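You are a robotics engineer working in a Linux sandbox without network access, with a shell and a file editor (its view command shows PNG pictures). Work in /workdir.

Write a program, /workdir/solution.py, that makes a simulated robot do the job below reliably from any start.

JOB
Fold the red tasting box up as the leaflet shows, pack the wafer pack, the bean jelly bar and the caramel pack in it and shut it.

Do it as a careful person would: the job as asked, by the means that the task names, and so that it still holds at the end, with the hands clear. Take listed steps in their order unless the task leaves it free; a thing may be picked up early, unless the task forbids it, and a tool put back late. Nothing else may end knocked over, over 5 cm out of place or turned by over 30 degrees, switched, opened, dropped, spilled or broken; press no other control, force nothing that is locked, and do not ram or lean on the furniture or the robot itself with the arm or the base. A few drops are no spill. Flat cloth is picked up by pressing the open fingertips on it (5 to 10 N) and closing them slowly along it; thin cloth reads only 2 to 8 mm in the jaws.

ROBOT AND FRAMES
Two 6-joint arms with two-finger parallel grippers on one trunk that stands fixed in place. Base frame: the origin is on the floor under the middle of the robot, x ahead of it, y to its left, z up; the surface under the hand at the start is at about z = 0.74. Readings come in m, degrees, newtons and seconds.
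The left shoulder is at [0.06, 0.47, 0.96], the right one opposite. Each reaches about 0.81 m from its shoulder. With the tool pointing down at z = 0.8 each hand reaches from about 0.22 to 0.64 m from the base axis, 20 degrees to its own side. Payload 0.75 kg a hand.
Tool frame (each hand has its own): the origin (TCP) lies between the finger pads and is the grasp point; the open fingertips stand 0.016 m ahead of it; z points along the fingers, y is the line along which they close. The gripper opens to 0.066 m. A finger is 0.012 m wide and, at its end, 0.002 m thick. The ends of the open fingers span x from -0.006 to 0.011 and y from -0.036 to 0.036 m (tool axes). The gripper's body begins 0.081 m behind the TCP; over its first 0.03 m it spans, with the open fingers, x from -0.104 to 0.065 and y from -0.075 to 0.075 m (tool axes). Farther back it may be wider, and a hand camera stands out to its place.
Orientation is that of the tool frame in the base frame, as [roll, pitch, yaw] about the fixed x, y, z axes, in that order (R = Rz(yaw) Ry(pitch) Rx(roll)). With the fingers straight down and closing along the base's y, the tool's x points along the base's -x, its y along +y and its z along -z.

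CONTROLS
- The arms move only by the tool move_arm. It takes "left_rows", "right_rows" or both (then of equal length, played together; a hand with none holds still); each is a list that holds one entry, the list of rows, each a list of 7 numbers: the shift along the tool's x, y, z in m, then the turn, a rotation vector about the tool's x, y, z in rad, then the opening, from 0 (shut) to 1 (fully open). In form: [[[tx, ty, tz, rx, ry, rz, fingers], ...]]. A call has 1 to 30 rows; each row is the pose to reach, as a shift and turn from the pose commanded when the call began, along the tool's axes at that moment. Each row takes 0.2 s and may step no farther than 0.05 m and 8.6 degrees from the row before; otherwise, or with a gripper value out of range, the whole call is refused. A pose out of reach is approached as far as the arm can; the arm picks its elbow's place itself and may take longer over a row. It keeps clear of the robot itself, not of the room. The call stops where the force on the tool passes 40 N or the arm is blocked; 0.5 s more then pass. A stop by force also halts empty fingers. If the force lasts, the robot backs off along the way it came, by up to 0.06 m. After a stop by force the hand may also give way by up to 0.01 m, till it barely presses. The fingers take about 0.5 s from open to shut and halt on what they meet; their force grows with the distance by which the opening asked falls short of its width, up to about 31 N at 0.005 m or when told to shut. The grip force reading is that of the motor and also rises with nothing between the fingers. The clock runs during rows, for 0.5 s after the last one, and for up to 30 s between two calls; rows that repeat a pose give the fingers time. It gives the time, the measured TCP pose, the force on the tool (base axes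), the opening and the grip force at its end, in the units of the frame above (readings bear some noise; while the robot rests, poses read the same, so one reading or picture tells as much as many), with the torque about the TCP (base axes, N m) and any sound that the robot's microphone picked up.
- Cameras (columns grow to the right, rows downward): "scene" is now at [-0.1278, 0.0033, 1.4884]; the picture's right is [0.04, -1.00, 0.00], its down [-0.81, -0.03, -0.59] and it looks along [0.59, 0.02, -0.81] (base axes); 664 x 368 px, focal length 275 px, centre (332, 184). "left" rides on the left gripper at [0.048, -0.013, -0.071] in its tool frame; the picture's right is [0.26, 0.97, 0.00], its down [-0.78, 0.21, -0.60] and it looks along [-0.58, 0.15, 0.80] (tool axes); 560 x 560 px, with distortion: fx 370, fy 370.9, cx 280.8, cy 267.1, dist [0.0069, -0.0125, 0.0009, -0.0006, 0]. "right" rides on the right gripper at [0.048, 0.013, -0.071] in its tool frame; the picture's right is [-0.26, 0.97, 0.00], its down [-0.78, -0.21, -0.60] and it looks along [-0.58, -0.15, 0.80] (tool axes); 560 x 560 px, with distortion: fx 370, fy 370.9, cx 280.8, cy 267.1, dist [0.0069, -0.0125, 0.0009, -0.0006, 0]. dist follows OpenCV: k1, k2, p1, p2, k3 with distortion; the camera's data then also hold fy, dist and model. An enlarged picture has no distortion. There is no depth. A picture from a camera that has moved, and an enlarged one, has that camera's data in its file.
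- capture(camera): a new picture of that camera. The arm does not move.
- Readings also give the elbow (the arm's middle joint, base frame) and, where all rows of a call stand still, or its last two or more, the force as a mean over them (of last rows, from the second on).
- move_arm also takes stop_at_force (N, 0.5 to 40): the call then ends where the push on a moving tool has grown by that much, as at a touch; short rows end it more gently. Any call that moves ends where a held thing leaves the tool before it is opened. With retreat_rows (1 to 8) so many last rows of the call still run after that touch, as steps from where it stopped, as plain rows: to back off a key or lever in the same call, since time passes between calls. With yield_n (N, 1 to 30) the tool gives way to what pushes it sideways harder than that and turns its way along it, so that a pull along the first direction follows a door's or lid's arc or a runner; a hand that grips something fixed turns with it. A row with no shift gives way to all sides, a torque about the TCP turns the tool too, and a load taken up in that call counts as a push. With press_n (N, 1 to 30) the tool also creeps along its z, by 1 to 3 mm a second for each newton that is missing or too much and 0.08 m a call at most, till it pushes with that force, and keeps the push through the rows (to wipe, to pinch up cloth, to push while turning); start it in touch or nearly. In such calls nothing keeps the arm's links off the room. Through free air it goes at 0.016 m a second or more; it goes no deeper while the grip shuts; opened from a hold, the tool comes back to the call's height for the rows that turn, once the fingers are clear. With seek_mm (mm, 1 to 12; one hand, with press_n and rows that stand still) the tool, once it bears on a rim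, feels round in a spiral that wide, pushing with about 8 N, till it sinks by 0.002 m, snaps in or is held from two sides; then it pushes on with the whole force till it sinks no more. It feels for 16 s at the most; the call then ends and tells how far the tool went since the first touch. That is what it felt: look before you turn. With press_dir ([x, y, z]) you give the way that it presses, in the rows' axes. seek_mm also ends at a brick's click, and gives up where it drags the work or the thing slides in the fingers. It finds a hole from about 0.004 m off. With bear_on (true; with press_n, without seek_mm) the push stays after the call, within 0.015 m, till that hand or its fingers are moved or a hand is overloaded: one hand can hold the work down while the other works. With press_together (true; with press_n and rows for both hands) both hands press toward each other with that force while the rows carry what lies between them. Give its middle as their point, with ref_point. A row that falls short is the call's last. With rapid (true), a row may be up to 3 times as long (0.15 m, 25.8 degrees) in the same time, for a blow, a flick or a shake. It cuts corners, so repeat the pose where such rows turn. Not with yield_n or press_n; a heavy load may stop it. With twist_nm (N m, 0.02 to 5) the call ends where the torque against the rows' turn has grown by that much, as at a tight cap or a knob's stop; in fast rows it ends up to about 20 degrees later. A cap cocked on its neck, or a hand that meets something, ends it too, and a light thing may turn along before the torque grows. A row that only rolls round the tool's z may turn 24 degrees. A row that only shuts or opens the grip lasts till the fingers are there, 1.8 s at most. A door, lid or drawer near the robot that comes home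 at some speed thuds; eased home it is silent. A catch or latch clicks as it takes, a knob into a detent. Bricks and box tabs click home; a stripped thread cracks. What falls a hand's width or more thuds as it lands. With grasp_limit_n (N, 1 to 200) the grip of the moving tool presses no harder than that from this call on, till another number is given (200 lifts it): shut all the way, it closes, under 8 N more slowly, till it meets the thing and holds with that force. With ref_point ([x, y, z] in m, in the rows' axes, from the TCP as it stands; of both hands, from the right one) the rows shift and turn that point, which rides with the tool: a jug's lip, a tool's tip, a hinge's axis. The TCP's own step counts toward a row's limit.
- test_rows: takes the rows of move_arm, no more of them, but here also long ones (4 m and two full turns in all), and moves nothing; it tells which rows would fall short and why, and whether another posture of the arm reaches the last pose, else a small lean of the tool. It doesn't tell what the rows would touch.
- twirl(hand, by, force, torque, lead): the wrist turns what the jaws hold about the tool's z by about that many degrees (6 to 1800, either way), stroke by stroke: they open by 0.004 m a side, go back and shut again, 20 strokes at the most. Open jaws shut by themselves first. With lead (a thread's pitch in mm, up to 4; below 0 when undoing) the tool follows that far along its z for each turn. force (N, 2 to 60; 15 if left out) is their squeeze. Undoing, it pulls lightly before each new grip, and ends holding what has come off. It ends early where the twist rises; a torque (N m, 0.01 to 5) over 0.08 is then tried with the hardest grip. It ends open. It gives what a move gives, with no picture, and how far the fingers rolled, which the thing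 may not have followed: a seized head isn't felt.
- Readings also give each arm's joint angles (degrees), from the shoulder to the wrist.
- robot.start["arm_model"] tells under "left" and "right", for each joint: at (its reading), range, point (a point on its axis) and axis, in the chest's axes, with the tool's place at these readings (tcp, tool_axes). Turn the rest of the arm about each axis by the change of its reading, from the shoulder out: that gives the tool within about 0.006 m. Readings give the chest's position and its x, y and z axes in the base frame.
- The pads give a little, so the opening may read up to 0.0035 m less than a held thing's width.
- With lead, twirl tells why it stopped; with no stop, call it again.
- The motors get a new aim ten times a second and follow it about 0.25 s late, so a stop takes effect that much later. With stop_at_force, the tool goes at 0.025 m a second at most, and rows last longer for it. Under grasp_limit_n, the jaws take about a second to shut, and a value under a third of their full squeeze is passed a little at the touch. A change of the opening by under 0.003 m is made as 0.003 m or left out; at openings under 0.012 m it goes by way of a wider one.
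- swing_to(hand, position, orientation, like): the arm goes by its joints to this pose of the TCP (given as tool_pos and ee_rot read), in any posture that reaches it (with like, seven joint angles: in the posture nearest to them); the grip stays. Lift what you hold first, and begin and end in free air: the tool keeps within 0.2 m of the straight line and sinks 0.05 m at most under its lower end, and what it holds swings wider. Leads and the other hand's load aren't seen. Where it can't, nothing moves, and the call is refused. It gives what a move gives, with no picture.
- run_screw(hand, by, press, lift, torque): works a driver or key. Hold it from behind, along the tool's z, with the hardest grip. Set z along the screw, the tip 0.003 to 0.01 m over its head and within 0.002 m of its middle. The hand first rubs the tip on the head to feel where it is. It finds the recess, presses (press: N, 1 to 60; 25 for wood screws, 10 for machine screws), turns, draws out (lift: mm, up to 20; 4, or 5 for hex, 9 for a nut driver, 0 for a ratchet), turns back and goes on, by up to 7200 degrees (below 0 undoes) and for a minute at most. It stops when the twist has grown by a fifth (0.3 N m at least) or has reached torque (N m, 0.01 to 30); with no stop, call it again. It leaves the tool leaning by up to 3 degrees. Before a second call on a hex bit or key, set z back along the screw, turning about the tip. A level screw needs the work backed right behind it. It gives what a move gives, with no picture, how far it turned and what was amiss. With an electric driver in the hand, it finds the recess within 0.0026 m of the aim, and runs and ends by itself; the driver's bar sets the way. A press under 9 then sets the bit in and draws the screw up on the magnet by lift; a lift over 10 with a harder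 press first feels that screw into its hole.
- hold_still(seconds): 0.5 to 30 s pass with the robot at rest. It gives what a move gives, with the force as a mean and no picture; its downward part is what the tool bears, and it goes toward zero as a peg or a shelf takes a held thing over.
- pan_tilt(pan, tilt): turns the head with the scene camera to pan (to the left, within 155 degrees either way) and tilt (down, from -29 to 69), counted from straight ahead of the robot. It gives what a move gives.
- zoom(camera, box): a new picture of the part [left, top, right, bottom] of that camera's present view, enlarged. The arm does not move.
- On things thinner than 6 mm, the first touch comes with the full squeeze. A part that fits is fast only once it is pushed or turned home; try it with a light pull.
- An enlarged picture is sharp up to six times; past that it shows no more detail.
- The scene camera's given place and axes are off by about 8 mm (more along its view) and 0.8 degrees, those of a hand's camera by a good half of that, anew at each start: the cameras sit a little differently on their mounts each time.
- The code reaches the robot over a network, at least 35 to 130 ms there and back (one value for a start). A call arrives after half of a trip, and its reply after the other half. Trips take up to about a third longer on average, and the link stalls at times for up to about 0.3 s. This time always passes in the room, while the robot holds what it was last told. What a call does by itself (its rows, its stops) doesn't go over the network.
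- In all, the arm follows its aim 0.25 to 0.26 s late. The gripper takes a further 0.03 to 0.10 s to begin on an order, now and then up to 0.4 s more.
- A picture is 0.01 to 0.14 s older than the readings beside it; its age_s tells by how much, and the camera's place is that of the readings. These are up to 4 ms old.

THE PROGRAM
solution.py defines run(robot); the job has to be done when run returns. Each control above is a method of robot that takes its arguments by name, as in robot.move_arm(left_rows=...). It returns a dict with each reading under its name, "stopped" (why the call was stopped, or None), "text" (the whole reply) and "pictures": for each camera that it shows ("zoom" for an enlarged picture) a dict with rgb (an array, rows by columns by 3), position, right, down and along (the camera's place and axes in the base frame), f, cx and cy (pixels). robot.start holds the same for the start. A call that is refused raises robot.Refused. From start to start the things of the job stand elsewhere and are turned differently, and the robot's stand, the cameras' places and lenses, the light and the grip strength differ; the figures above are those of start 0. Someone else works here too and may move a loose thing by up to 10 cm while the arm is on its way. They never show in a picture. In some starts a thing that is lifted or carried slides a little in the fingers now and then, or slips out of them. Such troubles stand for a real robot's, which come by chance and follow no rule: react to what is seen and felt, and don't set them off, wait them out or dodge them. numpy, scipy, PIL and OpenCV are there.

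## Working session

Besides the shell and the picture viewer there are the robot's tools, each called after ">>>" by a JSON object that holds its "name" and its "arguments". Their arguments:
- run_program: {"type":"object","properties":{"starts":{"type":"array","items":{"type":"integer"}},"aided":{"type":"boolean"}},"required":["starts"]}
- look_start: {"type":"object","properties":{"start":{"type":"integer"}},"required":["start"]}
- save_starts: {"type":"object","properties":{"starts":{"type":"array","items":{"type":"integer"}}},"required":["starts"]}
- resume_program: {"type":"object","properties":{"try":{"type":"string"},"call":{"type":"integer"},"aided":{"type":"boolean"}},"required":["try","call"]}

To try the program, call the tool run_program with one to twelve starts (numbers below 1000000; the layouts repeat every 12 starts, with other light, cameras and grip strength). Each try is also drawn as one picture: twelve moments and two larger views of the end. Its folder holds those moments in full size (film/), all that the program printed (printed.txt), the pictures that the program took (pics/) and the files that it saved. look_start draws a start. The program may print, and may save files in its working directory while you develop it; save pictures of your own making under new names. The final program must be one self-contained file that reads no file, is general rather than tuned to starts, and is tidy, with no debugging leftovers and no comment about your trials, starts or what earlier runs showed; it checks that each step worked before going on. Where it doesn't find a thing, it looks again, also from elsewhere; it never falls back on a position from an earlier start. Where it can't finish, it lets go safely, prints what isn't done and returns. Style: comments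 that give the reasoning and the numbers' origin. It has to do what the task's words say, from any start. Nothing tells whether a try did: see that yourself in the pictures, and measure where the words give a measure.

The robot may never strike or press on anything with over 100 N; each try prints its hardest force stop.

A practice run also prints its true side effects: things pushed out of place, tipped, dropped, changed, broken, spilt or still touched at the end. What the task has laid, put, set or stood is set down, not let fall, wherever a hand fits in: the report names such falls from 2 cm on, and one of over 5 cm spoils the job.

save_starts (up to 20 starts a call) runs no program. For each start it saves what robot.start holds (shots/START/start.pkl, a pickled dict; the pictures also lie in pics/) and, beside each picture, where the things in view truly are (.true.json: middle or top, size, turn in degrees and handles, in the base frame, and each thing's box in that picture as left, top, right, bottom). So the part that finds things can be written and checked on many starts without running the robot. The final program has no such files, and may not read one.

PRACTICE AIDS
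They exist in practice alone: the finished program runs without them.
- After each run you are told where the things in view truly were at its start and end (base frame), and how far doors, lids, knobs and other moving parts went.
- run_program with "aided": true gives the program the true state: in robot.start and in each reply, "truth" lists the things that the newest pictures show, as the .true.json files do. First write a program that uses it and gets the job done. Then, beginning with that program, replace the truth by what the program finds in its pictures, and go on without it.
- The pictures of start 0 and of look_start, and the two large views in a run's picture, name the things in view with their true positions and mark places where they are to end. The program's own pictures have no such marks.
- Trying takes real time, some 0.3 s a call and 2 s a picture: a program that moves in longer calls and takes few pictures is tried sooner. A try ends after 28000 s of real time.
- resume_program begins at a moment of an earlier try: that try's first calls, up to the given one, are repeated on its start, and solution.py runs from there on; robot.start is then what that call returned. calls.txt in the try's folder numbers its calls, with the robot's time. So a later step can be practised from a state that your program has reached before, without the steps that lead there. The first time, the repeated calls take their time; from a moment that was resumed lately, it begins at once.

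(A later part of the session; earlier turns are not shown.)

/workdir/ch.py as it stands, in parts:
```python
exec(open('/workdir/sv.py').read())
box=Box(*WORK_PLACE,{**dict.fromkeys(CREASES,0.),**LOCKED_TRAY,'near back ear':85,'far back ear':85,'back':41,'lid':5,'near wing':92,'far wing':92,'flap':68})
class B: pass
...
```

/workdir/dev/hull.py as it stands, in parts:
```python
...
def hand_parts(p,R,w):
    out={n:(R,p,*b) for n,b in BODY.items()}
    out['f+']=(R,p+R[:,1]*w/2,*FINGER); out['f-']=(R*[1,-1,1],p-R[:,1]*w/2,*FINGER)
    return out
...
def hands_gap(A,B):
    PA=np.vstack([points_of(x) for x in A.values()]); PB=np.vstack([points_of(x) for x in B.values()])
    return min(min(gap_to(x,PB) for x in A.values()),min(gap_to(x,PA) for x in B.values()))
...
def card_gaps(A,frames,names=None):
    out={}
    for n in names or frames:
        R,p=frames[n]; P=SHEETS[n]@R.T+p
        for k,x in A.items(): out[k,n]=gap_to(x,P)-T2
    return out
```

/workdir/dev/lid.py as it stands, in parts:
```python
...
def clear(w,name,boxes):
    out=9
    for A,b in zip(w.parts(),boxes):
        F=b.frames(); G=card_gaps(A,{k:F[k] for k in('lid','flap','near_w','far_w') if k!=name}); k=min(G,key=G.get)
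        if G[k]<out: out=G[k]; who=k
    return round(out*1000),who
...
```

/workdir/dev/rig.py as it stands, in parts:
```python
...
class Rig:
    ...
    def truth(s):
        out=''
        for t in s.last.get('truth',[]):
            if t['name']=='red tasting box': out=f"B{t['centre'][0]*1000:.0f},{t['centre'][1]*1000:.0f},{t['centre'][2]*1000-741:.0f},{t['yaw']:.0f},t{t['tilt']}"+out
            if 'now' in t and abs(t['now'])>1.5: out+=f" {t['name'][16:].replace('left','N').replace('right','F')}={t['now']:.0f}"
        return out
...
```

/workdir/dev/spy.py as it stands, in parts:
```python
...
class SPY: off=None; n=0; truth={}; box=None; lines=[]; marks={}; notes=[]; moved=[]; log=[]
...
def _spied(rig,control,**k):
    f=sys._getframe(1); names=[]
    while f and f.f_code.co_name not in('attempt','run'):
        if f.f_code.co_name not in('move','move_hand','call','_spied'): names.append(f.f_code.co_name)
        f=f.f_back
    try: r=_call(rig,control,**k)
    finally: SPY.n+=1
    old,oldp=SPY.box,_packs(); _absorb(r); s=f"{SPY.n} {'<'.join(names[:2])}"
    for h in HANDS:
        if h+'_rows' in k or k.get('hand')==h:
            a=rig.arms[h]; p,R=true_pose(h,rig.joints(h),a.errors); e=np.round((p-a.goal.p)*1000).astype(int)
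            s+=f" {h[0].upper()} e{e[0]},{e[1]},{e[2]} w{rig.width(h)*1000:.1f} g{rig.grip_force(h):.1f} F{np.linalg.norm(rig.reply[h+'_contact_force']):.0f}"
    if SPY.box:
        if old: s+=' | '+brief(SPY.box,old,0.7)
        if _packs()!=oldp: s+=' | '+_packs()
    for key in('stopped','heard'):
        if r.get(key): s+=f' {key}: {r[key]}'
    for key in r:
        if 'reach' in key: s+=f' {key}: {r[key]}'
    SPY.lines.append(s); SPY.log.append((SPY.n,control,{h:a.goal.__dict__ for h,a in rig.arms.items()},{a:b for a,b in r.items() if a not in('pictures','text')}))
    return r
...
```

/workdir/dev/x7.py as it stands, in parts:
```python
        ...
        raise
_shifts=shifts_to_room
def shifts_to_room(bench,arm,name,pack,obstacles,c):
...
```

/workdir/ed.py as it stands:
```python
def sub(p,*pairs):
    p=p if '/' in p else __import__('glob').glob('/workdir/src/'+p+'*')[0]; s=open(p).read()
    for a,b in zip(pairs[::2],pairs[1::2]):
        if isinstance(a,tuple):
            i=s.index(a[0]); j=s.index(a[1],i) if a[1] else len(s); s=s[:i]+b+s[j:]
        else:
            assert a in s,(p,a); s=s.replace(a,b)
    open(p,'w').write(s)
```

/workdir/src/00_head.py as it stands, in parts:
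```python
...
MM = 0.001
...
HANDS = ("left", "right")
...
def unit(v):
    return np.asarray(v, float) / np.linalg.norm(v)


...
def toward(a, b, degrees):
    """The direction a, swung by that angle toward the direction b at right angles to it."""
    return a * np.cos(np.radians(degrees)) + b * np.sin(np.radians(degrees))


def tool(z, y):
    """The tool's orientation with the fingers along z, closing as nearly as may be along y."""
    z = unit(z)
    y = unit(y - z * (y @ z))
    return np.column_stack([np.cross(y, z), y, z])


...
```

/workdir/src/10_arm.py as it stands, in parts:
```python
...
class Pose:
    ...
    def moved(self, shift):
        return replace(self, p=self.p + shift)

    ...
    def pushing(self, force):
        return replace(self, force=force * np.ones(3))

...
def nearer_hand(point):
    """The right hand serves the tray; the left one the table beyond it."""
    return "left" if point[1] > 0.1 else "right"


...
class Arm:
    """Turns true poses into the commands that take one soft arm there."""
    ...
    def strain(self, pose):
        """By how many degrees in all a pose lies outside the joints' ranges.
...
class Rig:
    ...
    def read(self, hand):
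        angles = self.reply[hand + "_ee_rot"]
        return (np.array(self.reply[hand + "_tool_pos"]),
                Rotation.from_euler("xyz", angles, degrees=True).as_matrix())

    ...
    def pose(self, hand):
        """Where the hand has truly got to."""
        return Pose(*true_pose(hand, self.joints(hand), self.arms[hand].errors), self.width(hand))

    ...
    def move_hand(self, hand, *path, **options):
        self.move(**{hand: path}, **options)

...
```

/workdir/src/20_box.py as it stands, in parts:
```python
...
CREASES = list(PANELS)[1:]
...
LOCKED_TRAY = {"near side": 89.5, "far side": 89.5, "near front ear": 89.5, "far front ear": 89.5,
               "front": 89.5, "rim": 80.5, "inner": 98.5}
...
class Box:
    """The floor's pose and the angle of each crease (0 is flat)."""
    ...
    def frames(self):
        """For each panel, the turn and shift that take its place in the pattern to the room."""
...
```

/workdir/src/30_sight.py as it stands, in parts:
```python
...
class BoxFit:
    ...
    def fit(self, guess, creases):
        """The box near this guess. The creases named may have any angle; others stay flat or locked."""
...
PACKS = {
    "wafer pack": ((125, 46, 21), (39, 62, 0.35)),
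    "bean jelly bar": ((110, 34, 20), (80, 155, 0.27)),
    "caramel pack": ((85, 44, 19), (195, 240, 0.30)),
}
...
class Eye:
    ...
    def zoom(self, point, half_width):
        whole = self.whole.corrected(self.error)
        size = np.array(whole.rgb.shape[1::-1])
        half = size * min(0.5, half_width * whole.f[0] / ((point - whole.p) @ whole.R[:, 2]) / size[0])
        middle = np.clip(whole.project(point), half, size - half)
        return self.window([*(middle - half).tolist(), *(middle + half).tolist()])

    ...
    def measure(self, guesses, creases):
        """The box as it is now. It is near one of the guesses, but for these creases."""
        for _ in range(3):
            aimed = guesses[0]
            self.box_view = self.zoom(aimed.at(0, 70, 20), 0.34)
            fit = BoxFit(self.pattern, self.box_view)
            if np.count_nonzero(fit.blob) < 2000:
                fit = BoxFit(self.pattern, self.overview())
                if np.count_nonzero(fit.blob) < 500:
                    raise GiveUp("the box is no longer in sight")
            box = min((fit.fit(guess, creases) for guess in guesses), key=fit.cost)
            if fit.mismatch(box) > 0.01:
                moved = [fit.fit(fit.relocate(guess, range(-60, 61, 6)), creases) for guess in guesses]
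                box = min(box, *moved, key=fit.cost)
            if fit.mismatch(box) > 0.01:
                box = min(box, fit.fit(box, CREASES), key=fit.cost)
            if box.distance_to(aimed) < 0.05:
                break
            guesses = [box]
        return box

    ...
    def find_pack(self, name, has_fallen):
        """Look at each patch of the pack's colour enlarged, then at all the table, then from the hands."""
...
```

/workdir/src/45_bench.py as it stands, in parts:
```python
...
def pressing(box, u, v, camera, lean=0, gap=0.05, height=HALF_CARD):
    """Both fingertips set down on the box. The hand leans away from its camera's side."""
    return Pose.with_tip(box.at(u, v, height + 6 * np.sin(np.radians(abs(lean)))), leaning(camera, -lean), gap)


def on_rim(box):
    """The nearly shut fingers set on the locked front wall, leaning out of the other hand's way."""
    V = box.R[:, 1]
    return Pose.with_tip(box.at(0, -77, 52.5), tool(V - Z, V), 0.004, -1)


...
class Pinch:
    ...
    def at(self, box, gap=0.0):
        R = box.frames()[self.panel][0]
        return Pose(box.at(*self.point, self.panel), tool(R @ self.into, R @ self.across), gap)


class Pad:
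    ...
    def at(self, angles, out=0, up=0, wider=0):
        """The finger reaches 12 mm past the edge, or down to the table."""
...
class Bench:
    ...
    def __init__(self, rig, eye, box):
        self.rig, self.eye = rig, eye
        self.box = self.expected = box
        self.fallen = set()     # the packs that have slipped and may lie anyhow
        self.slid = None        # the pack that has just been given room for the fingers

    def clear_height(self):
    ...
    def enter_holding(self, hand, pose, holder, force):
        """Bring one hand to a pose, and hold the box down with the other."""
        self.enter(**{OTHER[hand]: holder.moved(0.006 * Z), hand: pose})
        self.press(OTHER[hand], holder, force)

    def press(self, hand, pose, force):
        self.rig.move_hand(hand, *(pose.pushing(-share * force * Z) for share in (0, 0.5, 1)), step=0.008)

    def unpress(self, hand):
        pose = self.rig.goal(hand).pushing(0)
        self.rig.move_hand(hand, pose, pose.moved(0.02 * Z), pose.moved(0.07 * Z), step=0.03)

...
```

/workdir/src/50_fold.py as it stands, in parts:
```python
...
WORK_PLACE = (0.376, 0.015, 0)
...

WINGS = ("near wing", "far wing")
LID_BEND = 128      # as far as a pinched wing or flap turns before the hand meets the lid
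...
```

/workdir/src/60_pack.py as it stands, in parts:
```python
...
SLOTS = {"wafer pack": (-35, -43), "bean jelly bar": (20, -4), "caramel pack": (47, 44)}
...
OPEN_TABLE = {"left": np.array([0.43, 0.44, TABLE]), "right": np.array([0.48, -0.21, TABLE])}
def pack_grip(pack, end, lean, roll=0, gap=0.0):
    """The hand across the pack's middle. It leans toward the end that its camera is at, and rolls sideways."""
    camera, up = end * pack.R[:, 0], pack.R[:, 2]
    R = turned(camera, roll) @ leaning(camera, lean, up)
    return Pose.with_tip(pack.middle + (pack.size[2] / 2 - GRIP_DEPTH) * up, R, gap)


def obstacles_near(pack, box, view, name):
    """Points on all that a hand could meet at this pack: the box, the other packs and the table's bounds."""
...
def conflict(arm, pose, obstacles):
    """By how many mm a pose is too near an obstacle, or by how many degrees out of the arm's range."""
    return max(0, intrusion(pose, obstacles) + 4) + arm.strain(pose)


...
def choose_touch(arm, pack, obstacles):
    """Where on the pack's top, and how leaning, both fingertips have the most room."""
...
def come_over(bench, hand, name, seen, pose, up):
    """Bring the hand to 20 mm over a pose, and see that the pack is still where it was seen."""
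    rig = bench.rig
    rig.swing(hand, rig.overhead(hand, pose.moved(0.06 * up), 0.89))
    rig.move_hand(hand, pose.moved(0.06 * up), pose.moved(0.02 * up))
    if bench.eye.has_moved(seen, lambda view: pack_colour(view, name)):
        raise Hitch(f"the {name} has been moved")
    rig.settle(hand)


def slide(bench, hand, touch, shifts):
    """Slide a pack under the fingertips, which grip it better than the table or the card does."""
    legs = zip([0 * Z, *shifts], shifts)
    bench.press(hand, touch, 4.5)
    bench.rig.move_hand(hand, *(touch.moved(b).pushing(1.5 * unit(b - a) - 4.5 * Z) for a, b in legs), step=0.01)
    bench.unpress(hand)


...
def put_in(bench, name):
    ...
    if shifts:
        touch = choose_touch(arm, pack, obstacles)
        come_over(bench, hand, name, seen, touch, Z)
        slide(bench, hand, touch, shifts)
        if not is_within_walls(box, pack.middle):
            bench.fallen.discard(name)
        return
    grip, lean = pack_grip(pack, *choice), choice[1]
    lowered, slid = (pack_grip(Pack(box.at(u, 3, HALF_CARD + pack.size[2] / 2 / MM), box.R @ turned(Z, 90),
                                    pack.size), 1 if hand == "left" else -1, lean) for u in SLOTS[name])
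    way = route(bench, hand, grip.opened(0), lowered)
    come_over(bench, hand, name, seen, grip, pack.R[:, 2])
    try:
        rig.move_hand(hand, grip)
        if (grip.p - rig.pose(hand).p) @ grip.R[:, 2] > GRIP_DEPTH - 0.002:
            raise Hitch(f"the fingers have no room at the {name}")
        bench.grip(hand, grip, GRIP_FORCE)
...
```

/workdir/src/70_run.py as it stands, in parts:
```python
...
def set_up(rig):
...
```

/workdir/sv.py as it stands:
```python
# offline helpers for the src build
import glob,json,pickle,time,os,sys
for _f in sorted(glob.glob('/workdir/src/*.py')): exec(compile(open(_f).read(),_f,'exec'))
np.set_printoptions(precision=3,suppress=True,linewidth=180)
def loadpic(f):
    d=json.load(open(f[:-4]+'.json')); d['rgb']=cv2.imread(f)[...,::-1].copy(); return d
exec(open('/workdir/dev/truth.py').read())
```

```bash
cd /workdir; grep 'come_over\|press\|slide\|^==' runs/075_start107/log.txt | grep -v 'window' | grep -B2 -A2 'send<press\|send<slide' | cut -c1-170 | head -48; tail -25 runs/077_start235/log.txt | cut -c1-120
```

```text
488 set_up | 380,8,1.0 
489 window<zoom | 380,8,1.0 
## 489 >384,19,1.6  off +3.7,+11.4,+0.6 ERR N+88 F+90 nb+85 fb+86 nf+87 ff+92 fr+90 rim+79 in+98 bk+10
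cpu 1
== raise_back ()
490 swing<enter L e-1,0,-1 w34.8 g0.1 F10 | 380,17,1.0 N=89 nb=84 bk=10
491 swing<enter R e0,0,-1 w35.4 g0.0 F17 | 380,17,1.1 F=89 fr=90 rim=76 in=103
492 send<play L e0,-1,0 w40.8 g0.0 F4 R e0,1,-1 w29.3 g0.0 F5 | 380,17,1.0 fb=85
493 window<has_moved | 380,17,1.0 
494 send<play R e0,0,-1 w29.3 g0.1 F4 | 380,17,1.0 
495 send<play R e-1,-1,-3 w8.3 g33.0 F13 | 380,17,1.1 in=104
496 send<play L e-1,0,-2 w40.8 g0.1 F5 | 380,17,1.1 
497 send<play L e-1,0,-3 w1.8 g32.9 F5 | 379,17,1.4 nw=90
498 send<play L e2,6,-3 w1.8 g33.1 F26 | 383,11,2.3 nb=88 fb=88 fr=90 rim=78 bk=66 lid=27
499 wait<bend | 384,10,2.4 
500 send<play L e1,0,-1 w1.8 g32.8 F13 | 382,15,1.7 nb=87 fb=87 bk=31 lid=20
501 send<play L e-1,1,1 w34.8 g0.1 F5 | 379,17,1.9 fr=90 rim=77 in=104 lid=30 fl=65
502 send<play R e0,-1,5 w35.4 g0.1 F5 | 379,17,1.9 in=102
503 send<play L e-1,2,-2 w34.8 g0.1 F6 | 379,17,1.9 
504 swing<park L e0,0,1 w34.8 g0.1 F7 | 379,17,1.9 
505 send<play R e0,-2,3 w35.4 g0.1 F6 | 379,17,1.9 
506 swing<park R e0,0,1 w35.4 g0.1 F7 | 379,17,1.6 
507 window<zoom | 379,17,1.6 
## 507 raise_back>384,19,2.2 bk=28 ERR nf+86 ff+91 in-5 +1.3,-9.6,-0.0
cpu 6
```

```bash
cd /workdir; sed -i "s/not in('move','move_hand','call','_spied')/not in('move','move_hand','call','_spied','play')/" dev/spy.py; python3 - <<'E'
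import re
T=open('/workdir/runs/075_start107/log.txt').read().split('== ')
for i in (2,8,9,10,11,12):
    L=[l for l in T[i].split('\n') if l and not re.search('park|window|from_above|^cpu',l)]
    k=[j for j,l in enumerate(L) if 'come_over' in l][0]
    print(L[0]); print('\n'.join(l[:140] for l in L[k+1:])); print()
E
```

```text
put_in ('wafer pack',)
467 send<play R e-4,1,-1 w43.6 g0.0 F4 | 380,11,2.3 
469 send<play R e-2,0,-1 w18.7 g2.9 F12 | 380,12,2.2  | wa322,5,13,92 be335,-228,10,-2 ca374,477,9,28
470 send<play R e1,0,-1 w14.0 g0.1 F17 | 406,19,2.7  | wa349,12,13,92 be335,-228,10,-2 ca374,477,9,28
471 send<play R e2,1,3 w14.0 g0.1 F9 | 406,19,2.7 
472 send<play R e3,-1,3 w14.0 g0.2 F5 | 406,19,2.7 
## 474 put_in>415,20,2.5  ERR ff+90 +0.8,-28.6,-0.0

put_in ('caramel pack',)
583 send<play R e-2,0,-2 w43.9 g0.0 F3 | 363,17,0.5 
585 send<play R e-1,1,1 w21.2 g3.0 F17 | 363,17,0.5  | wa313,22,13,87 be365,20,13,90t180 ca426,29,12,-89
586 send<play R e-2,1,1 w13.3 g0.0 F20 | 358,16,-0.1  | wa308,21,13,87 be360,18,13,90t180 ca404,25,12,-90
587 send<play R e-1,2,2 w13.3 g0.1 F5 | 359,16,-0.1  | wa309,21,13,87 be361,19,13,90t180 ca404,25,12,-90
588 send<play R e0,0,3 w13.3 g0.1 F5 | 359,16,-0.1 
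## 590 put_in>367,17,-0.3  ERR rim+6 in-85 +1.0,-27.7,+0.1

put_in ('caramel pack',)
603 send<play R e-2,1,-1 w65.5 g0.1 F4 | 359,16,-0.1 
605 send<play R e0,3,11 w65.9 g0.4 F13 | 359,17,-0.2  | wa309,22,13,87 be361,20,13,90t180 ca405,26,12,-90
606 send<play R e0,3,11 w65.5 g0.0 F21 | 360,17,-0.0  | wa310,22,13,87 be362,20,13,90t180 ca405,27,12,-90
607 send<play R e1,-1,1 w65.5 g0.0 F21 | 359,16,-0.2  | wa309,22,13,86 be361,19,13,89t180 ca405,26,12,-90
608 send<play R e0,-2,2 w65.5 g0.0 F4 | 359,16,-0.2 
## 610 put_in>367,18,-0.5  ERR rim+8 in-89 +0.4,-28.0,-0.1

put_in ('caramel pack',)
623 send<play R e-3,0,-7 w17.6 g0.0 F4 | 359,16,-0.3 
625 send<play R e-1,0,0 w14.8 g0.0 F7 | 359,16,-0.3 
626 send<play R e0,-1,0 w14.4 g0.1 F17 | 354,12,-2.4  | wa304,19,13,84 be356,15,13,87t180 ca401,20,12,-92
627 send<play R e1,1,8 w14.8 g0.1 F8 | 354,12,-2.4  | wa304,20,13,84 be356,15,13,87t180 ca402,20,12,-92
628 send<play R e0,-1,8 w14.8 g0.1 F5 | 354,12,-2.3 
## 630 put_in>362,14,-2.6  ERR nf-4 rim+7 in-90 +1.7,-27.9,+0.3

put_in ('caramel pack',)
643 send<play R e-3,1,0 w63.0 g0.2 F4 | 354,12,-2.4 
645 send<play R e-2,1,9 w63.4 g1.5 F22 | 355,13,-2.3  | wa305,20,13,84 be357,16,13,87t180 ca402,21,12,-92
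646 send<play R e-1,1,9 w63.4 g1.3 F21 | 355,13,-2.4 
647 send<play R e1,0,1 w65.9 g0.1 F19 | 356,13,-2.3 F=88 | wa306,21,13,84 be357,16,13,87t180 ca403,21,12,-92
648 send<play R e1,-1,2 w65.9 g0.0 F5 | 356,13,-2.3 
## 650 put_in>363,15,-2.6  ERR nf-4 rim+5 in-92 +0.9,-28.0,+0.1

put_in ('caramel pack',)
663 send<play R e-3,-1,-5 w29.2 g0.0 F13 | 356,13,-2.3 
665 send<play R e0,0,-1 w15.1 g0.0 F5 | 356,13,-2.3 
666 send<play R e0,0,-1 w15.1 g0.6 F17 | 359,11,-3.4  | wa309,20,13,83 be360,15,13,86t180 ca400,17,12,-94
667 send<play R e2,2,6 w15.1 g0.0 F6 | 359,11,-3.4 
668 send<play R e1,0,6 w15.1 g0.0 F4 | 359,11,-3.4 
## 670 put_in>367,13,-3.5  ERR nf-4 rim+5 in-92 +1.8,-27.9,+0.4
```

```bash
cd /workdir; grep -l 'held thing left' runs/*/log.txt | while read f; do grep -H 'put_in.*held thing\|set_down.*held thing' $f | sed 's/; the commanded.*//; s/stopped: stopped//' | cut -c1-200; done; cat dev/hull.py | head -50; cat dry2.py | head -70
```

```text
runs/061_start207/log.txt:212 send<put_in R e41,-126,27 w26.0 g0.1 F2 | 391,18,3.8  | wa399,-149,13,96 be386,24,13,93 ca434,22,12,-86  in row 12 (right hand): the held thing left the tool
runs/061_start207/log.txt:243 send<put_in R e2,1,0 w29.4 g0.0 F11 | 391,18,3.9  | wa355,-34,24,94t34 be386,24,13,93 ca434,22,12,-86  in row 12 (right hand): the held thing left the tool
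runs/073_start226/log.txt:511 send<set_down L e-1,-1,71 w27.0 g0.0 F10 | 377,13,0.5  | wa324,17,13,89 be376,14,13,90 ca416,17,12,-91  in row 1 (left hand): the held thing left the tool
runs/073_start228/log.txt:474 send<put_in R e-47,-230,3 w14.2 g0.0 F2 | 383,14,1.2  | wa344,16,13,91 be344,-261,10,12 ca549,433,9,-29  in row 5 (right hand): the held thing left the tool
runs/073_start234/log.txt:452 send<put_in R e-33,-203,2 w12.0 g0.0 F4 | 386,8,3.0  | wa349,7,13,93 be371,-225,10,-19 ca390,424,9,25  in row 6 (right hand): the held thing left the tool
from scipy.spatial import ConvexHull
def _block(x0,x1,y0,y1,z0,z1): return [(x,y,z) for x in(x0,x1) for y in(y0,y1) for z in(z0,z1)]
def _solid(corners,pitch=6.0):
    V=np.array(corners,float); H=ConvexHull(V); P=[V]
    for i,j in {tuple(sorted((t[k],t[k-1]))) for t in H.simplices for k in range(3)}:
        P.append(np.linspace(V[i],V[j],2+int(np.linalg.norm(V[i]-V[j])/pitch))[1:-1])
    return np.unique(H.equations.round(6),axis=0)/[1,1,1,1000],np.vstack(P)/1000
BODY={'rail':_solid(_block(-22,22,-76,76,-103,-72),10),'wrist':_solid(_block(-40,30,-35,35,-215,-85),14),
      'housing':_solid(_block(-118,-40,-27,27,-145,-95),12),'camera':_solid(_block(22,63,-27,27,-92,-69),10)}
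FINGER=_solid(_block(-6,6,0,2.5,16,16)+_block(-22,22,5,27,-35,-35)+_block(-29,29,7,28,-72,-55))
def hand_parts(p,R,w):
    out={n:(R,p,*b) for n,b in BODY.items()}
    out['f+']=(R,p+R[:,1]*w/2,*FINGER); out['f-']=(R*[1,-1,1],p-R[:,1]*w/2,*FINGER)
    return out
def gap_to(part,P):
    R,p,E,_=part; return (((P-p)@R)@E[:,:3].T+E[:,3]).max(1).min()
def points_of(part): R,p,_,P=part; return P@R.T+p
def hands_gap(A,B):
    PA=np.vstack([points_of(x) for x in A.values()]); PB=np.vstack([points_of(x) for x in B.values()])
    return min(min(gap_to(x,PB) for x in A.values()),min(gap_to(x,PA) for x in B.values()))
def room_gap(A):
    P=np.vstack([points_of(x) for n,x in A.items() if n[0]!='f'])
    return (P[:,2]-0.743).min(),np.maximum(P[:,0]-0.18,P[:,2]-0.846).min()
def _sheet(poly,pitch=5.0):
    V=np.array(poly,float); P=[np.linspace(a,b,2+int(np.linalg.norm(a-b)/2.5)) for a,b in zip(V,np.roll(V,1,0))]
    G=np.mgrid[V[:,0].min():V[:,0].max():pitch,V[:,1].min():V[:,1].max():pitch].reshape(2,-1).T
    P.append(G[[cv2.pointPolygonTest(V.astype(np.float32),(float(x),float(y)),False)>0 for x,y in G]])
    P=np.vstack(P); return np.column_stack([P,np.zeros(len(P))])/1000
SHEETS={n:_sheet(x[3]) for n,x in PANELS.items()}
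def card_gaps(A,frames,names=None):
    out={}
    for n in names or frames:
        R,p=frames[n]; P=SHEETS[n]@R.T+p
        for k,x in A.items(): out[k,n]=gap_to(x,P)-T2
    return out
# kinematic dry run of src with clearance check: python3 dry2.py [START] [dx dy dyaw]
exec(open('/workdir/sv.py').read())
sighted=lambda v,n:[]
T2=0.0015; _F=FINGER; exec(open('/workdir/dev/hull.py').read().replace('FINGER','HFINGER'))
start=int(sys.argv[1]) if len(sys.argv)>1 else 5; off=np.array([*map(float,sys.argv[2:5])] or [0,0,0])*[MM,MM,1]
THINGS=json.load(open(f'/workdir/shots/{start}/pics/000_scene.true.json'))['things']
class Mock:
    class Refused(Exception): pass
    def __init__(s):
        s.start=pickle.load(open(f'/workdir/shots/{start}/start.pkl','rb')); s.r=dict(s.start); s.cmd={}; s.q={}; s.calls=0; s.rows=0
    def put(s,h,p,R,g=None,jump=True):
        q=inverse(h,p,R); assert q is not None,(h,p)
        if jump and np.abs(q-s.q[h]).max()>0.4: BAD.setdefault('JUMP '+h,(np.degrees(s.q[h]).round(),np.degrees(q).round()))
        s.cmd[h]=(p,R); s.q[h]=q; Q.setdefault(h,[]).append(np.degrees(q)); p,R=forward(h,q+sag(h,q))[:2]
        s.r[h+'_tool_pos']=list(p); s.r[h+'_ee_rot']=list(Rotation.from_matrix(R).as_euler('xyz',degrees=True))
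        if g is not None: s.r[h+'_grip_width']=max(g*0.066,HELD[0]); s.r[h+'_gripper_force']=7
    def out(s): s.calls+=1; s.r['stopped']=None; s.r['text']=''; s.r['heard']='click'; return dict(s.r)
    def swing_to(s,hand,position,orientation,like):
        s.put(hand,np.array(position),Rotation.from_euler('xyz',orientation,degrees=True).as_matrix(),jump=False); return s.out()
    def move_arm(s,**k):
        for h in HANDS:
            if h+'_rows' in k:
                p0,R0=s.cmd[h]; last=np.zeros(3); lr=np.eye(3); assert len(k[h+'_rows'][0])<=30; s.rows+=len(k[h+'_rows'][0])
                for r in k[h+'_rows'][0]:
                    r=np.array(r); M=rotation(r[3:6])
                    assert np.linalg.norm(r[:3]-last)<=0.05,'step'; assert np.degrees(np.linalg.norm(rotation_vector(lr.T@M)))<=8.6,'turn'
                    last,lr=r[:3],M; s.put(h,p0+R0@r[:3],R0@M,r[6])
        return s.out()
    def __getattr__(s,n): return lambda **k: s.out()
BAD={}; Q={}; HELD=[0.002]; DONE=set()
class FakeEye:
    box_view=pack_view=None
    def measure(s,guesses,creases):
        g=guesses[0]
        for pl in(NEAR_SIDE_PLACE,FAR_SIDE_PLACE,WORK_PLACE):
            if np.allclose(g.place,pl): return Box(*(g.place+off),g.angles)
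        return g
    def has_moved(s,*a): return False
    def zoom(s,*a): return None
    def find_pack(s,name,*a):
        t=[t for t in THINGS if t['name']==name][0]; DONE.add(name); HELD[0]=PACKS[name][0][1]*MM
        return Pack(np.array([*t["centre"][:2],TABLE+PACKS[name][0][2]*MM/2]),turned(Z,t["yaw"]),np.array(PACKS[name][0])*MM)
hidden_by_packs=lambda v: False
def is_packed(b,name): return name in DONE
def set_up(rig):
    global B
    for h in HANDS: rig.park(h)
    B=Bench(rig,FakeEye(),true_box(THINGS)); return B
_aim=Arm.aim
def aim(a,pose):
    q=_aim(a,pose); R=forward(a.hand,a.q)[1]; lean=np.degrees(np.linalg.norm(rotation_vector(R.T@pose.R)))
    if lean>0.7: BAD['lean '+a.hand[0]]=max(BAD.get('lean '+a.hand[0],0),round(lean))
    if 'B' in globals() and a.hand==LAST[0]:
        A={h:hand_parts(*forward(h,x.q)[:2],max(x.goal.gap,0.004)) for h,x in B.rig.arms.items()}
        v={'hands':hands_gap(*A.values())}
        for h in HANDS:
            if B.rig.is_parked(h): continue
            v['table '+h[0]],v['plate '+h[0]]=room_gap(A[h])
            F={k:f for k,f in B.box.frames().items() if f[0][2,2]<0.97 and abs(B.box.angles.get(k,0)-B.expected.angles.get(k,0))<5}
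            if STEP[0] not in('fold_lid_parts','shut','raise_back'):
                for (part,n),g in card_gaps(A[h],F).items(): v[f'{h[0]}.{part[:1] if part[0]=="f" else part}:{SHORT[n]}']=min(g+0.003,v.get(f'{h[0]}.{part[:1]}:{SHORT[n]}',1))
        for kk,x in v.items():
            if x<(0.015 if kk=='hands' else 0.006): BAD[kk]=min(BAD.get(kk,99),round(x*1000))
    return q
Rig.pose=lambda r,h: r.goal(h).moved(-0.003*Z)
LAST=[None]; SAID=set(); STEP=['']
Arm.aim=aim
_plan=Rig.plan
def plan(r,paths,*a):
    LAST[0]=list(paths)[-1]; c=_plan(r,paths,*a)
```

```bash
cd /workdir; grep -v 'park\|window\|^cpu\|from_above\|come_over' runs/061_start207/log.txt | awk '/== put_in/{f=1} f' | sed 's/; the commanded.*//; s/(the readings.*//; s/ | [0-9]*,[-0-9]*,[-0-9.]* *|/ |/' | cut -c1-150 | tail -52 | head -44; tail -3 runs/061_start207/printed.txt; tail -2 runs/061_start207/calls.txt
```

```text
192 send<put_in R e-1,1,0 w45.5 g3.8 F6 | wa331,18,33,93 be384,23,13,93 ca433,21,12,-86
193 send<put_in R e1,-2,-2 w45.5 g3.9 F18 | wa354,14,75,93 be384,23,13,93 ca433,21,12,-86
195 send<put_in R e1,-4,-2 w45.5 g4.3 F15 | wa334,12,31,93 be384,23,13,93 ca433,21,12,-86
196 send<set_down R e2,-2,-1 w45.8 g4.2 F10 | wa335,14,13,92 be384,23,13,93 ca433,21,12,-86
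197 send<set_down R e1,-1,2 w51.5 g0.1 F4 | wa335,13,13,92 be386,23,13,93 ca434,21,12,-86
198 send<withdraw R e1,-1,0 w59.6 g0.0 F5 | 391,18,3.8 
## 200 put_in>394,19,3.8 
== put_in ('wafer pack',)
204 swing<put_in R e-3,1,0 w59.6 g0.1 F13 | 391,18,3.8 
205 send<put_in R e-2,1,0 w65.5 g0.0 F4 | 391,18,3.8 
207 send<grip R e-2,1,12 w65.1 g0.0 F21 | wa335,13,13,92 be386,23,13,93 ca434,22,12,-86
208 send<grip R e3,2,12 w45.3 g6.1 F13 | wa340,14,13,92 be383,24,17,93t16 ca434,22,12,-86
209 send<put_in R e1,1,1 w45.3 g6.0 F7 | wa338,13,33,92 be386,24,13,93 ca434,22,12,-86
210 send<put_in R e0,-2,-2 w45.3 g5.8 F18 | wa356,16,73,93 be386,24,13,93 ca434,22,12,-86
212 send<put_in R e41,-126,27 w26.0 g0.1 F2 | wa399,-149,13,96 be386,24,13,93 ca434,22,12,-86 stopped: stopped in row 12 (right hand): the held thing 
213 send<withdraw R e4,4,13 w33.8 g0.1 F5 | 391,18,3.8 
## 216 put_in>394,19,3.9 
== put_in ('wafer pack',)
220 swing<put_in R e-1,1,0 w33.8 g0.0 F9 | 391,18,3.8 
221 send<put_in R e-1,1,-1 w66.0 g0.0 F3 | 391,18,3.8 
223 send<grip R e-1,1,0 w66.0 g0.0 F4 | 391,18,3.8 
224 send<grip R e-2,-1,-2 w45.5 g3.4 F5 | wa399,-149,14,96 be386,24,13,93 ca434,22,12,-86
225 send<put_in R e-1,1,1 w45.5 g4.0 F7 | wa401,-147,47,96 be386,24,13,93 ca434,22,12,-86
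226 send<put_in R e-1,-3,1 w45.5 g3.6 F17 | wa355,18,89,94 be386,24,13,93 ca434,22,12,-86
228 send<put_in R e-1,-4,1 w45.5 g4.1 F11 | wa401,-153,46,96 be386,24,13,93 ca434,22,12,-86
229 send<set_down R e-2,-4,-2 w45.5 g4.2 F8 | wa399,-153,14,96 be386,24,13,93 ca434,22,12,-86
230 send<set_down R e1,-1,0 w51.5 g0.1 F5 | wa399,-153,13,96 be386,24,13,93 ca434,22,12,-86
231 send<withdraw R e0,-1,0 w59.6 g0.0 F5 | 391,18,3.8 
## 233 put_in>394,19,3.9 
== put_in ('wafer pack',)
237 swing<put_in R e-1,1,0 w59.6 g0.1 F9 | 391,18,3.8 
238 send<put_in R e-1,1,0 w65.5 g0.0 F3 | 391,18,3.8 
240 send<grip R e-1,0,1 w65.5 g0.0 F4 | 391,18,3.8 
241 send<grip R e-1,1,0 w45.3 g5.6 F4 | wa400,-153,13,96 be386,24,13,93 ca434,22,12,-86
242 send<put_in R e0,0,0 w45.3 g5.1 F7 | wa401,-153,43,95 be386,24,13,93 ca434,22,12,-86
243 send<put_in R e2,1,0 w29.4 g0.0 F11 | wa355,-34,24,94t34 be386,24,13,93 ca434,22,12,-86 stopped: stopped in row 12 (right hand): the held thing le
244 send<withdraw R e1,3,17 w37.3 g0.1 F8 | 391,18,3.9 
## 247 put_in>393,19,4.0 
== put_in ('wafer pack',)
275 swing<find_pack L e0,-1,0 w49.7 g0.1 F7 | 390,18,3.7 
276 send<find_pack L e1,-1,0 w65.8 g0.1 F6 | 390,18,3.7 
277 from_hand<find_pack | 390,18,3.7 
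279 swing<find_pack L e-1,0,0 w65.8 g0.1 F10 | 391,18,3.8 
280 send<find_pack L e0,0,0 w65.8 g0.1 F8 | 391,18,3.8 
put_in: the wafer pack is not in sight; looking again
Stopped: packing the wafer pack has not worked. Not done: x.
extra: {'put_in': 8}
290 350.6 s swing_to
291 350.7 s zoom
```

```bash
cd /workdir; python3 - <<'E'
from ed import sub
sub('45','def on_rim(box):','def on_rim(box, u=0):','box.at(0, -77, 52.5)','box.at(u, -77, 52.5)')
sub('30','''                box = min(box, fit.fit(box, CREASES), key=fit.cost)''',
'''                loose = [name for name in CREASES if box[name] != LOCKED_TRAY.get(name)]
                box = min(box, fit.fit(box, loose), key=fit.cost)''')
s=open('src/60_pack.py').read()
a=s.index('def slide('); b=s.index("    lowered, slid = (pack_grip")
s=s[:a]+'''def slide(bench, hand, touch, *shifts):
    """Slide a pack under the fingertips, which grip it better than the table or the card does."""
    legs = zip([0 * Z, *shifts], shifts)
    bench.press(hand, touch, 6)
    bench.rig.move_hand(hand, *(touch.moved(b).pushing(3 * unit(b - a) - 6 * Z) for a, b in legs), step=0.01)
    bench.unpress(hand)


def make_room(bench, name, pack):
    """Slide a pack that lies in the box to its slot, and a little beyond to push its neighbour away."""
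    box = bench.box
    u, v, height = (pack.middle - box.p) @ box.R / MM
    # Open jaws need 50 mm to a side wall; these nearly shut ones 32 mm.
    slot = min(SLOTS[name][0], 40)
    touch = pressing(box, np.clip(u, -58, 58), np.clip(v, -45, 45), box.R[:, 1], -20, 0.014,
                     height + pack.size[2] / 2 / MM)
    bench.enter_holding("left", touch.moved(0.02 * Z), on_rim(box, -40 * np.sign(slot)), 10)
    slide(bench, "left", touch, *(box.R @ [goal - u, 3 - v, 0] * MM for goal in (slot - 13, slot)))
    bench.unpress("right")


def put_in(bench, name):
    """Set a pack down in its slot; or, where the fingers have no room to grip it, only slide it clear."""
    rig, box = bench.rig, bench.box
    pack = bench.eye.find_pack(name, name in bench.fallen)
    seen = bench.eye.zoom(pack.middle, 0.2)
    hand = nearer_hand(pack.middle)
    arm, obstacles = rig.arms[hand], obstacles_near(pack, box, seen, name)
    end, lean, roll, gap = choose_grip(arm, pack, obstacles)
    grip = pack_grip(pack, end, lean, roll, gap)
    is_level, is_inside = pack.R[2, 2] > 0.98, np.all(np.abs((pack.middle - box.p) @ box.R)[:2] < [0.1, 0.09])
    bench.made_room = is_level and is_inside and conflict(arm, grip, obstacles) > 4 and not bench.made_room
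    if bench.made_room:
        make_room(bench, name, pack)
        return
    cramped = lean > 30 or conflict(arm, pack_grip(pack, end, lean, 0, pack.size[1] + 0.014), obstacles) > 2
    to_open = (OPEN_TABLE[hand] - pack.middle) * [1, 1, 0]
    # A grip that has failed before may have met something that is not known.
    if (cramped or name in bench.fallen) and is_level and not is_inside and np.linalg.norm(to_open) > 0.05:
        touch = choose_touch(arm, pack, obstacles)
        come_over(bench, hand, name, seen, touch, Z)
        slide(bench, hand, touch, unit(to_open) * min(0.09, np.linalg.norm(to_open)))
        bench.fallen.discard(name)
        return
'''+s[b:]
s=s.replace("rig.move_hand(hand, pose.moved(0.06 * up), pose.moved(0.02 * up))","rig.move_hand(hand, pose.moved(0.06 * up), pose.moved(0.02 * up), grasp_limit_n=200)")
open('src/60_pack.py','w').write(s)
sub('45','''        self.slid = None        # the pack that has just been given room for the fingers
''','''        self.made_room = False  # whether a pack in the box has just been slid clear for the fingers
''')
E
python3 - <<'E'
s=open('/workdir/dev/x7.py').read()
s=s[:s.index('_shifts=')]+'''_choose=choose_grip
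def choose_grip(arm,pack,obstacles):
    c=_choose(arm,pack,obstacles); name=CUR[0]; t=SPY.truth[name]; tb=SPY.box
    us=' '.join(f"{((SPY.truth[n]['centre']-tb.p)@tb.R*1000)[0]:.0f}" for n in PACKS if n in SPY.truth)
    print(f"{SPY.n} {name[:2]} at{((t['centre']-tb.p)@tb.R*1000).round().astype(int)} t{t.get('tilt',0)} us {us} | t{np.degrees(np.arccos(pack.R[2,2])):.0f} {arm.hand[0]}{c[:3]} g{c[3]*1000:.0f} c{conflict(arm,pack_grip(pack,*c),obstacles):.0f}")
    return c
'''
open('/workdir/dev/x7.py','w').write(s)
open('/workdir/dev/x7b.py','w').write("DROPS={n:[] for n in PACKS}\n_su=set_up\ndef set_up(rig):\n    b=_su(rig); b.fallen.add('caramel pack'); return b\n")
E
cat > t_room.py <<'E'
exec(open('/workdir/sv.py').read())
T2=0.0015; exec(open('/workdir/dev/hull.py').read().replace('FINGER','HFINGER'))
box=Box(*WORK_PLACE,{**dict.fromkeys(CREASES,0),**LOCKED_TRAY,'near back ear':87,'far back ear':87,'back':39,'near wing':90,'far wing':92,'flap':69})
A={h:Arm(h) for h in HANDS}
for slot in (-35,20,40):
  for u,v in ((-58,-45),(-58,45),(-40,0),(0,0),(27,3),(58,3),(58,-45),(58,45)):
    t=pressing(box,u,v,box.R[:,1],-20,0.014,21); h=on_rim(box,-40*np.sign(slot))
    L=hand_parts(t.p,t.R,0.014); R=hand_parts(h.p,h.R,0.004)
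    g=card_gaps(L,box.frames()); k=min(g,key=g.get)
    print(slot,u,v,'hands',round(hands_gap(L,R)*1000),k,round(g[k]*1000),'strain',round(A['left'].strain(t)),round(A['right'].strain(h)))
E
python3 t_room.py
```

```text
-35 -58 -45 hands 22 ('f-', 'near side') 5 strain 0 0
-35 -58 45 hands 49 ('camera', 'near wing') 1 strain 0 0
-35 -40 0 hands 31 ('f+', 'floor') 17 strain 0 0
-35 0 0 hands 9 ('f+', 'floor') 17 strain 0 0
-35 27 3 hands 12 ('f+', 'floor') 17 strain 0 0
-35 58 3 hands 12 ('f+', 'far side') 5 strain 0 0
-35 58 -45 hands -17 ('f+', 'far side') 5 strain 0 0
-35 58 45 hands 41 ('camera', 'far wing') -1 strain 0 0
20 -58 -45 hands -17 ('f-', 'near side') 5 strain 0 0
20 -58 45 hands 41 ('camera', 'near wing') 1 strain 0 0
20 -40 0 hands 9 ('f+', 'floor') 17 strain 0 0
20 0 0 hands 9 ('f+', 'floor') 17 strain 0 0
20 27 3 hands 18 ('f+', 'floor') 17 strain 0 0
20 58 3 hands 43 ('f+', 'far side') 5 strain 0 0
20 58 -45 hands 18 ('f+', 'far side') 5 strain 0 0
20 58 45 hands 49 ('camera', 'far wing') -1 strain 0 0
40 -58 -45 hands -17 ('f-', 'near side') 5 strain 0 0
40 -58 45 hands 41 ('camera', 'near wing') 1 strain 0 0
40 -40 0 hands 9 ('f+', 'floor') 17 strain 0 0
40 0 0 hands 9 ('f+', 'floor') 17 strain 0 0
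40 27 3 hands 18 ('f+', 'floor') 17 strain 0 0
40 58 3 hands 43 ('f+', 'far side') 5 strain 0 0
40 58 -45 hands 18 ('f+', 'far side') 5 strain 0 0
40 58 45 hands 49 ('camera', 'far wing') -1 strain 0 0
```

```bash
cd /workdir; python3 - <<'E'
from ed import sub
sub('45','def on_rim(box, u=0):','def on_rim(box, lean=45):','box.at(u, -77, 52.5), tool(V - Z, V)','box.at(0, -77, 52.5), tool(toward(-Z, V, lean), V)')
sub('60','on_rim(box, -40 * np.sign(slot))','on_rim(box, 55)','np.clip(v, -45, 45)','np.clip(v, -38, 38)')
E
sed -i 's/for slot in (-35,20,40):/for slot in (40,):/; s/on_rim(box,-40\*np.sign(slot))/on_rim(box,55)/; s/-45)/-38)/g; s/,45)/,38)/g; s/(0,0),/(0,0),(0,-38),/' t_room.py; python3 t_room.py; ./mk2 resume=073_start226:516:4-5 x7.py x7b.py
```

```text
40 -58 -38 hands 9 ('f-', 'near side') 5 strain 0 0
40 -58 38 hands 54 ('camera', 'near wing') 1 strain 0 0
40 -40 0 hands 25 ('f+', 'floor') 17 strain 0 0
40 0 0 hands 25 ('f+', 'floor') 17 strain 0 0
40 0 -38 hands -3 ('f+', 'floor') 16 strain 0 0
40 27 3 hands 27 ('f+', 'floor') 17 strain 0 0
40 58 3 hands 28 ('f+', 'far side') 5 strain 0 0
40 58 -38 hands 9 ('f+', 'far side') 5 strain 0 0
40 58 38 hands 54 ('camera', 'far wing') 0 strain 0 0
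2155 lines
```

>>> {"name": "resume_program", "arguments": {"try": "073_start226", "call": 516, "aided": true}}

```text
start 226: the program ran to its end; ended at 1204 s after 84 calls; force stops 0; side effects: taster on the floor; picture: runs/078_start226/film.png
truly, at the start (base frame, m): red tasting box middle [0.43, 0.036, 0.741], turned 25.0 degrees; wafer pack middle [0.533, -0.28, 0.75], turned -17.0 degrees; red tasting box inside top [0.429, 0.037, 0.743], turned 25.0 degrees; bean jelly bar middle [0.342, -0.262, 0.75], turned -19.0 degrees; caramel pack middle [0.52, 0.376, 0.749], turned 20.0 degrees; red tasting box back wall middle [0.384, 0.132, 0.741], turned to -0.0 degrees (shut 90.0, open 0.0); red tasting box left back ear middle [0.28, 0.081, 0.741], turned to 0.0 degrees (shut 90.0, open 0.0); red tasting box lid middle [0.341, 0.223, 0.741], turned to -0.0 degrees (shut 90.0, open 0.0); red tasting box left side middle [0.325, -0.014, 0.741], turned to 0.0 degrees (shut 90.0, open 0.0); red tasting box left lid wing middle [0.244, 0.18, 0.741], turned to 0.0 degrees (shut 90.0, open 0.0); red tasting box left front ear middle [0.371, -0.111, 0.741], turned to -0.0 degrees (shut 90.0, open 0.0); red tasting box right back ear middle [0.489, 0.181, 0.741], turned to 0.0 degrees (shut 90.0, open 0.0); red tasting box inner wall middle [0.499, -0.111, 0.741], turned to -0.0 degrees (shut 90.0, open 0.0); red tasting box right lid wing middle [0.436, 0.271, 0.741], turned to 0.0 degrees (shut 90.0, open 0.0); red tasting box wall top middle [0.487, -0.086, 0.741], turned to -0.0 degrees (shut 90.0, open 0.0); red tasting box right side middle [0.535, 0.085, 0.741], turned to 0.0 degrees (shut 90.0, open 0.0)
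truly, at the end (base frame, m): red tasting box middle [0.274, -0.45, 0.003], turned 88.0 degrees; wafer pack middle [0.247, -0.497, 0.015], turned 179.0 degrees; caramel pack middle [0.06, -0.444, 0.013], turned -136.0 degrees; short divider middle [0.317, -0.444, 0.762], turned -83.0 degrees; short divider middle [0.357, -0.459, 0.762], turned -83.0 degrees; short divider middle [0.392, -0.452, 0.762], turned -83.0 degrees; short divider stand middle [0.355, -0.456, 0.748], turned -83.0 degrees; clear cover middle [0.52, -0.47, 0.775], turned -90.0 degrees; long divider middle [0.317, -0.76, 0.762], turned -90.0 degrees; long divider middle [0.353, -0.76, 0.762], turned -90.0 degrees; long divider stand middle [0.335, -0.76, 0.748], turned -90.0 degrees; wooden gift tray middle [0.5, -0.76, 0.757], turned -90.0 degrees
truly, parts that move: red tasting box back wall turns from 90 (shut) to 0 (open) degrees: -0 at the start, -2 to 55.9 on the way, 48.6 at the end; red tasting box left back ear turns from 90 (shut) to 0 (open) degrees: 0 at the start, -28.1 to 147.1 on the way, 86.2 at the end; red tasting box lid turns from 90 (shut) to 0 (open) degrees: -0 at the start, -2.3 to 5 on the way, 0.2 at the end; red tasting box left side turns from 90 (shut) to 0 (open) degrees: 0 at the start, 0 to 146.8 on the way, 89.1 at the end; red tasting box left lid wing turns from 90 (shut) to 0 (open) degrees: 0 at the start, -0.5 to 156.8 on the way, 89.4 at the end; red tasting box left front ear turns from 90 (shut) to 0 (open) degrees: -0 at the start, -28.2 to 147.4 on the way, 89.3 at the end; red tasting box right back ear turns from 90 (shut) to 0 (open) degrees: 0 at the start, -40.4 to 146.6 on the way, 86.2 at the end; red tasting box inner wall turns from 90 (shut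) to 0 (open) degrees: -0 at the start, -0 to 110.3 on the way, 74.6 at the end
resume 516 988.3
531 ca at[38  4 11] t0 us -54 -2 38 | t3 r(-1, 5, 0) g64 c12
shift: the right hand has missed its grip; looking again
shift: the right hand has missed its grip; looking again
shift: the right hand has missed its grip; looking again
shift: the right hand has missed its grip; looking again
Stopped: the box cannot be brought into reach. Not done: packing, shutting.
extra: {}
```

```bash
cd /workdir; grep -v 'window\|^cpu\|from_above' runs/078_start226/log.txt | sed 's/; the commanded.*//; s/(the readings.*//' | cut -c1-190 | head -50
```

```text
517 swing<set_up L e-1,-1,0 w35.0 g0.1 F5 | 378,-14,0.6 
518 swing<set_up R e-1,0,-1 w39.8 g0.0 F7 | 378,-14,0.6 
519 set_up<set_up | 378,-14,0.6 
## 520 >375,14,0.7  off -2.7,+28.5,+0.1 ERR N+90 F+90 nb+89 fb+88 nf+90 ff+90 fr+90 rim+80 in+98 bk+39
== put_in ('caramel pack',)
529 send<park R e1,0,1 w65.8 g0.1 F17 | 377,13,0.5 
530 swing<park R e0,0,2 w65.8 g0.0 F6 | 378,13,0.6 
532 swing<enter R e0,-1,-1 w65.8 g0.0 F9 | 377,13,0.5 
533 swing<enter L e-2,-1,-1 w35.0 g0.0 F15 | 377,13,0.5 
534 send<enter L e0,1,0 w14.1 g0.0 F3 R e-1,0,0 w3.5 g0.1 F9 | 377,13,0.5 
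536 send<press R e0,0,-1 w1.6 g0.1 F14 | 377,13,0.5 rim=85 in=94
537 send<press L e-1,1,1 w14.1 g0.0 F14 | 377,13,0.5 rim=88 in=91
538 send<slide L e-3,-1,1 w14.1 g0.0 F18 | 377,13,0.5 rim=89 in=90 | wa324,17,13,89 be374,13,13,89 ca417,14,12,-91
539 send<unpress L e-2,-1,0 w14.1 g0.1 F6 | 377,13,0.5 rim=90 in=89 | wa324,17,13,89 be374,13,13,89 ca418,14,12,-91
540 send<unpress R e-1,-1,-5 w3.8 g1.2 F9 | 376,-9,0.7 rim=76 in=103 bk=37 | wa323,-10,46,89t26 be373,-13,47,90t26 ca416,-12,46,-90t26
541 send<park L e-1,-1,1 w14.1 g0.1 F5 | 376,-9,0.6  | wa323,-10,46,89t26 be373,-13,47,90t26 ca417,-12,47,-90t26
542 swing<park L e1,-1,2 w14.1 g0.2 F8 | 377,-9,0.6  | wa323,-10,47,89t27 be374,-13,48,90t27 ca417,-12,47,-90t27
543 send<park R e-1,0,-5 w4.0 g1.1 F8 | 357,-76,-3.1 F=89 nb=84 fb=85 fr=85 rim=47 in=95 | wa307,-68,138,93t59 be357,-64,127,90t58 ca398,-58,117,-94t58
544 swing<park R e-1,0,-1 w3.7 g0.0 F9 | 304,-465,-6.5 nb=87 fb=87 fr=86 rim=62 in=83 bk=56 | wa251,-476,141,97t79 be301,-474,131,90t79 ca342,-472,120,-104t79
## 548 put_in>392,-577,18.4 nb=-36 fb=22 bk=-21 lid=11 nw=57 fw=1 fl=-21 ERR nb-123 fb-64 ff+90 rim+9 in+24 bk-69 lid+11 nw-32 fw-88 fl-90 +93.0,-150.5,+23.5
== shift ((0.376, 0.015, 0),)
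549 swing<enter R e0,2,-1 w3.5 g0.0 F4 | 301,-455,-5.2  | wa247,-497,-725,179 be55,-509,-727,178 ca60,-444,-727,-136t180 heard: thud, thud, thud, thud
550 send<enter R e-1,1,1 w39.7 g0.2 F4 | 301,-455,-5.2 
552 send<grip R e-1,0,0 w39.7 g0.0 F4 | 301,-455,-5.2 
553 send<grip R e-2,0,-1 w0.0 g22.3 F3 | 301,-455,-5.2 
554 send<withdraw R e-1,0,-1 w65.9 g0.0 F4 | 301,-455,-5.2 
555 send<withdraw R e-1,-1,-2 w65.9 g0.0 F6 | 301,-455,-5.2 
556 send<park R e1,-1,-1 w65.9 g0.1 F7 | 301,-455,-5.2 
557 swing<park R e-1,-1,0 w65.9 g0.0 F6 | 301,-455,-5.2 
## 561 shift>364,-465,54.9 nb=84 fb=82 bk=52 lid=0 nw=2 fw=89 fl=0 ERR fb-4 ff+90 rim+9 in+24 nw-87 fl-69 +65.1,-38.8,+60.0
== shift ((0.376, 0.015, 0),)
562 swing<enter R e-1,2,1 w65.9 g0.0 F7 | 301,-455,-5.2 
563 send<enter R e-1,0,0 w39.8 g0.1 F4 | 301,-455,-5.2 
565 send<grip R e0,0,0 w39.8 g0.0 F4 | 301,-455,-5.2 
566 send<grip R e-1,0,-1 w0.0 g22.4 F3 | 301,-455,-5.2 
567 send<withdraw R e0,1,-1 w65.9 g0.0 F4 | 301,-455,-5.2 
568 send<withdraw R e1,0,-1 w65.9 g0.1 F7 | 301,-455,-5.2 
569 send<park R e0,-1,0 w65.9 g0.0 F5 | 301,-455,-5.2 
570 swing<park R e0,-1,-1 w65.9 g0.1 F7 | 301,-455,-5.2 
## 574 shift>381,-458,54.8 fw=109 ERR nb-4 fb-4 ff+90 rim+9 in+24 nw-85 fw+20 fl-70 +82.3,-31.5,+59.9
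== shift ((0.376, 0.015, 0),)
575 swing<enter R e0,1,-1 w65.9 g0.1 F5 | 301,-455,-5.2 
576 send<enter R e-2,0,1 w39.8 g0.0 F4 | 301,-455,-5.2 
578 send<grip R e3,-1,3 w39.8 g0.3 F15 | 301,-455,-5.2 
579 send<grip R e1,1,-1 w0.0 g22.7 F2 | 301,-455,-5.2 
580 send<withdraw R e0,1,-2 w65.4 g0.0 F4 | 301,-455,-5.2 
581 send<withdraw R e1,0,-1 w65.8 g0.1 F6 | 301,-455,-5.2 
582 send<park R e1,0,0 w65.8 g0.2 F5 | 301,-455,-5.2 
583 swing<park R e-1,-1,1 w65.8 g0.0 F8 | 301,-455,-5.2 
## 587 shift>382,-446,57.5  ERR nb-5 ff+90 rim+9 in+24 bk+4 nw-86 fw+21 fl-70 +83.2,-19.8,+62.6
```

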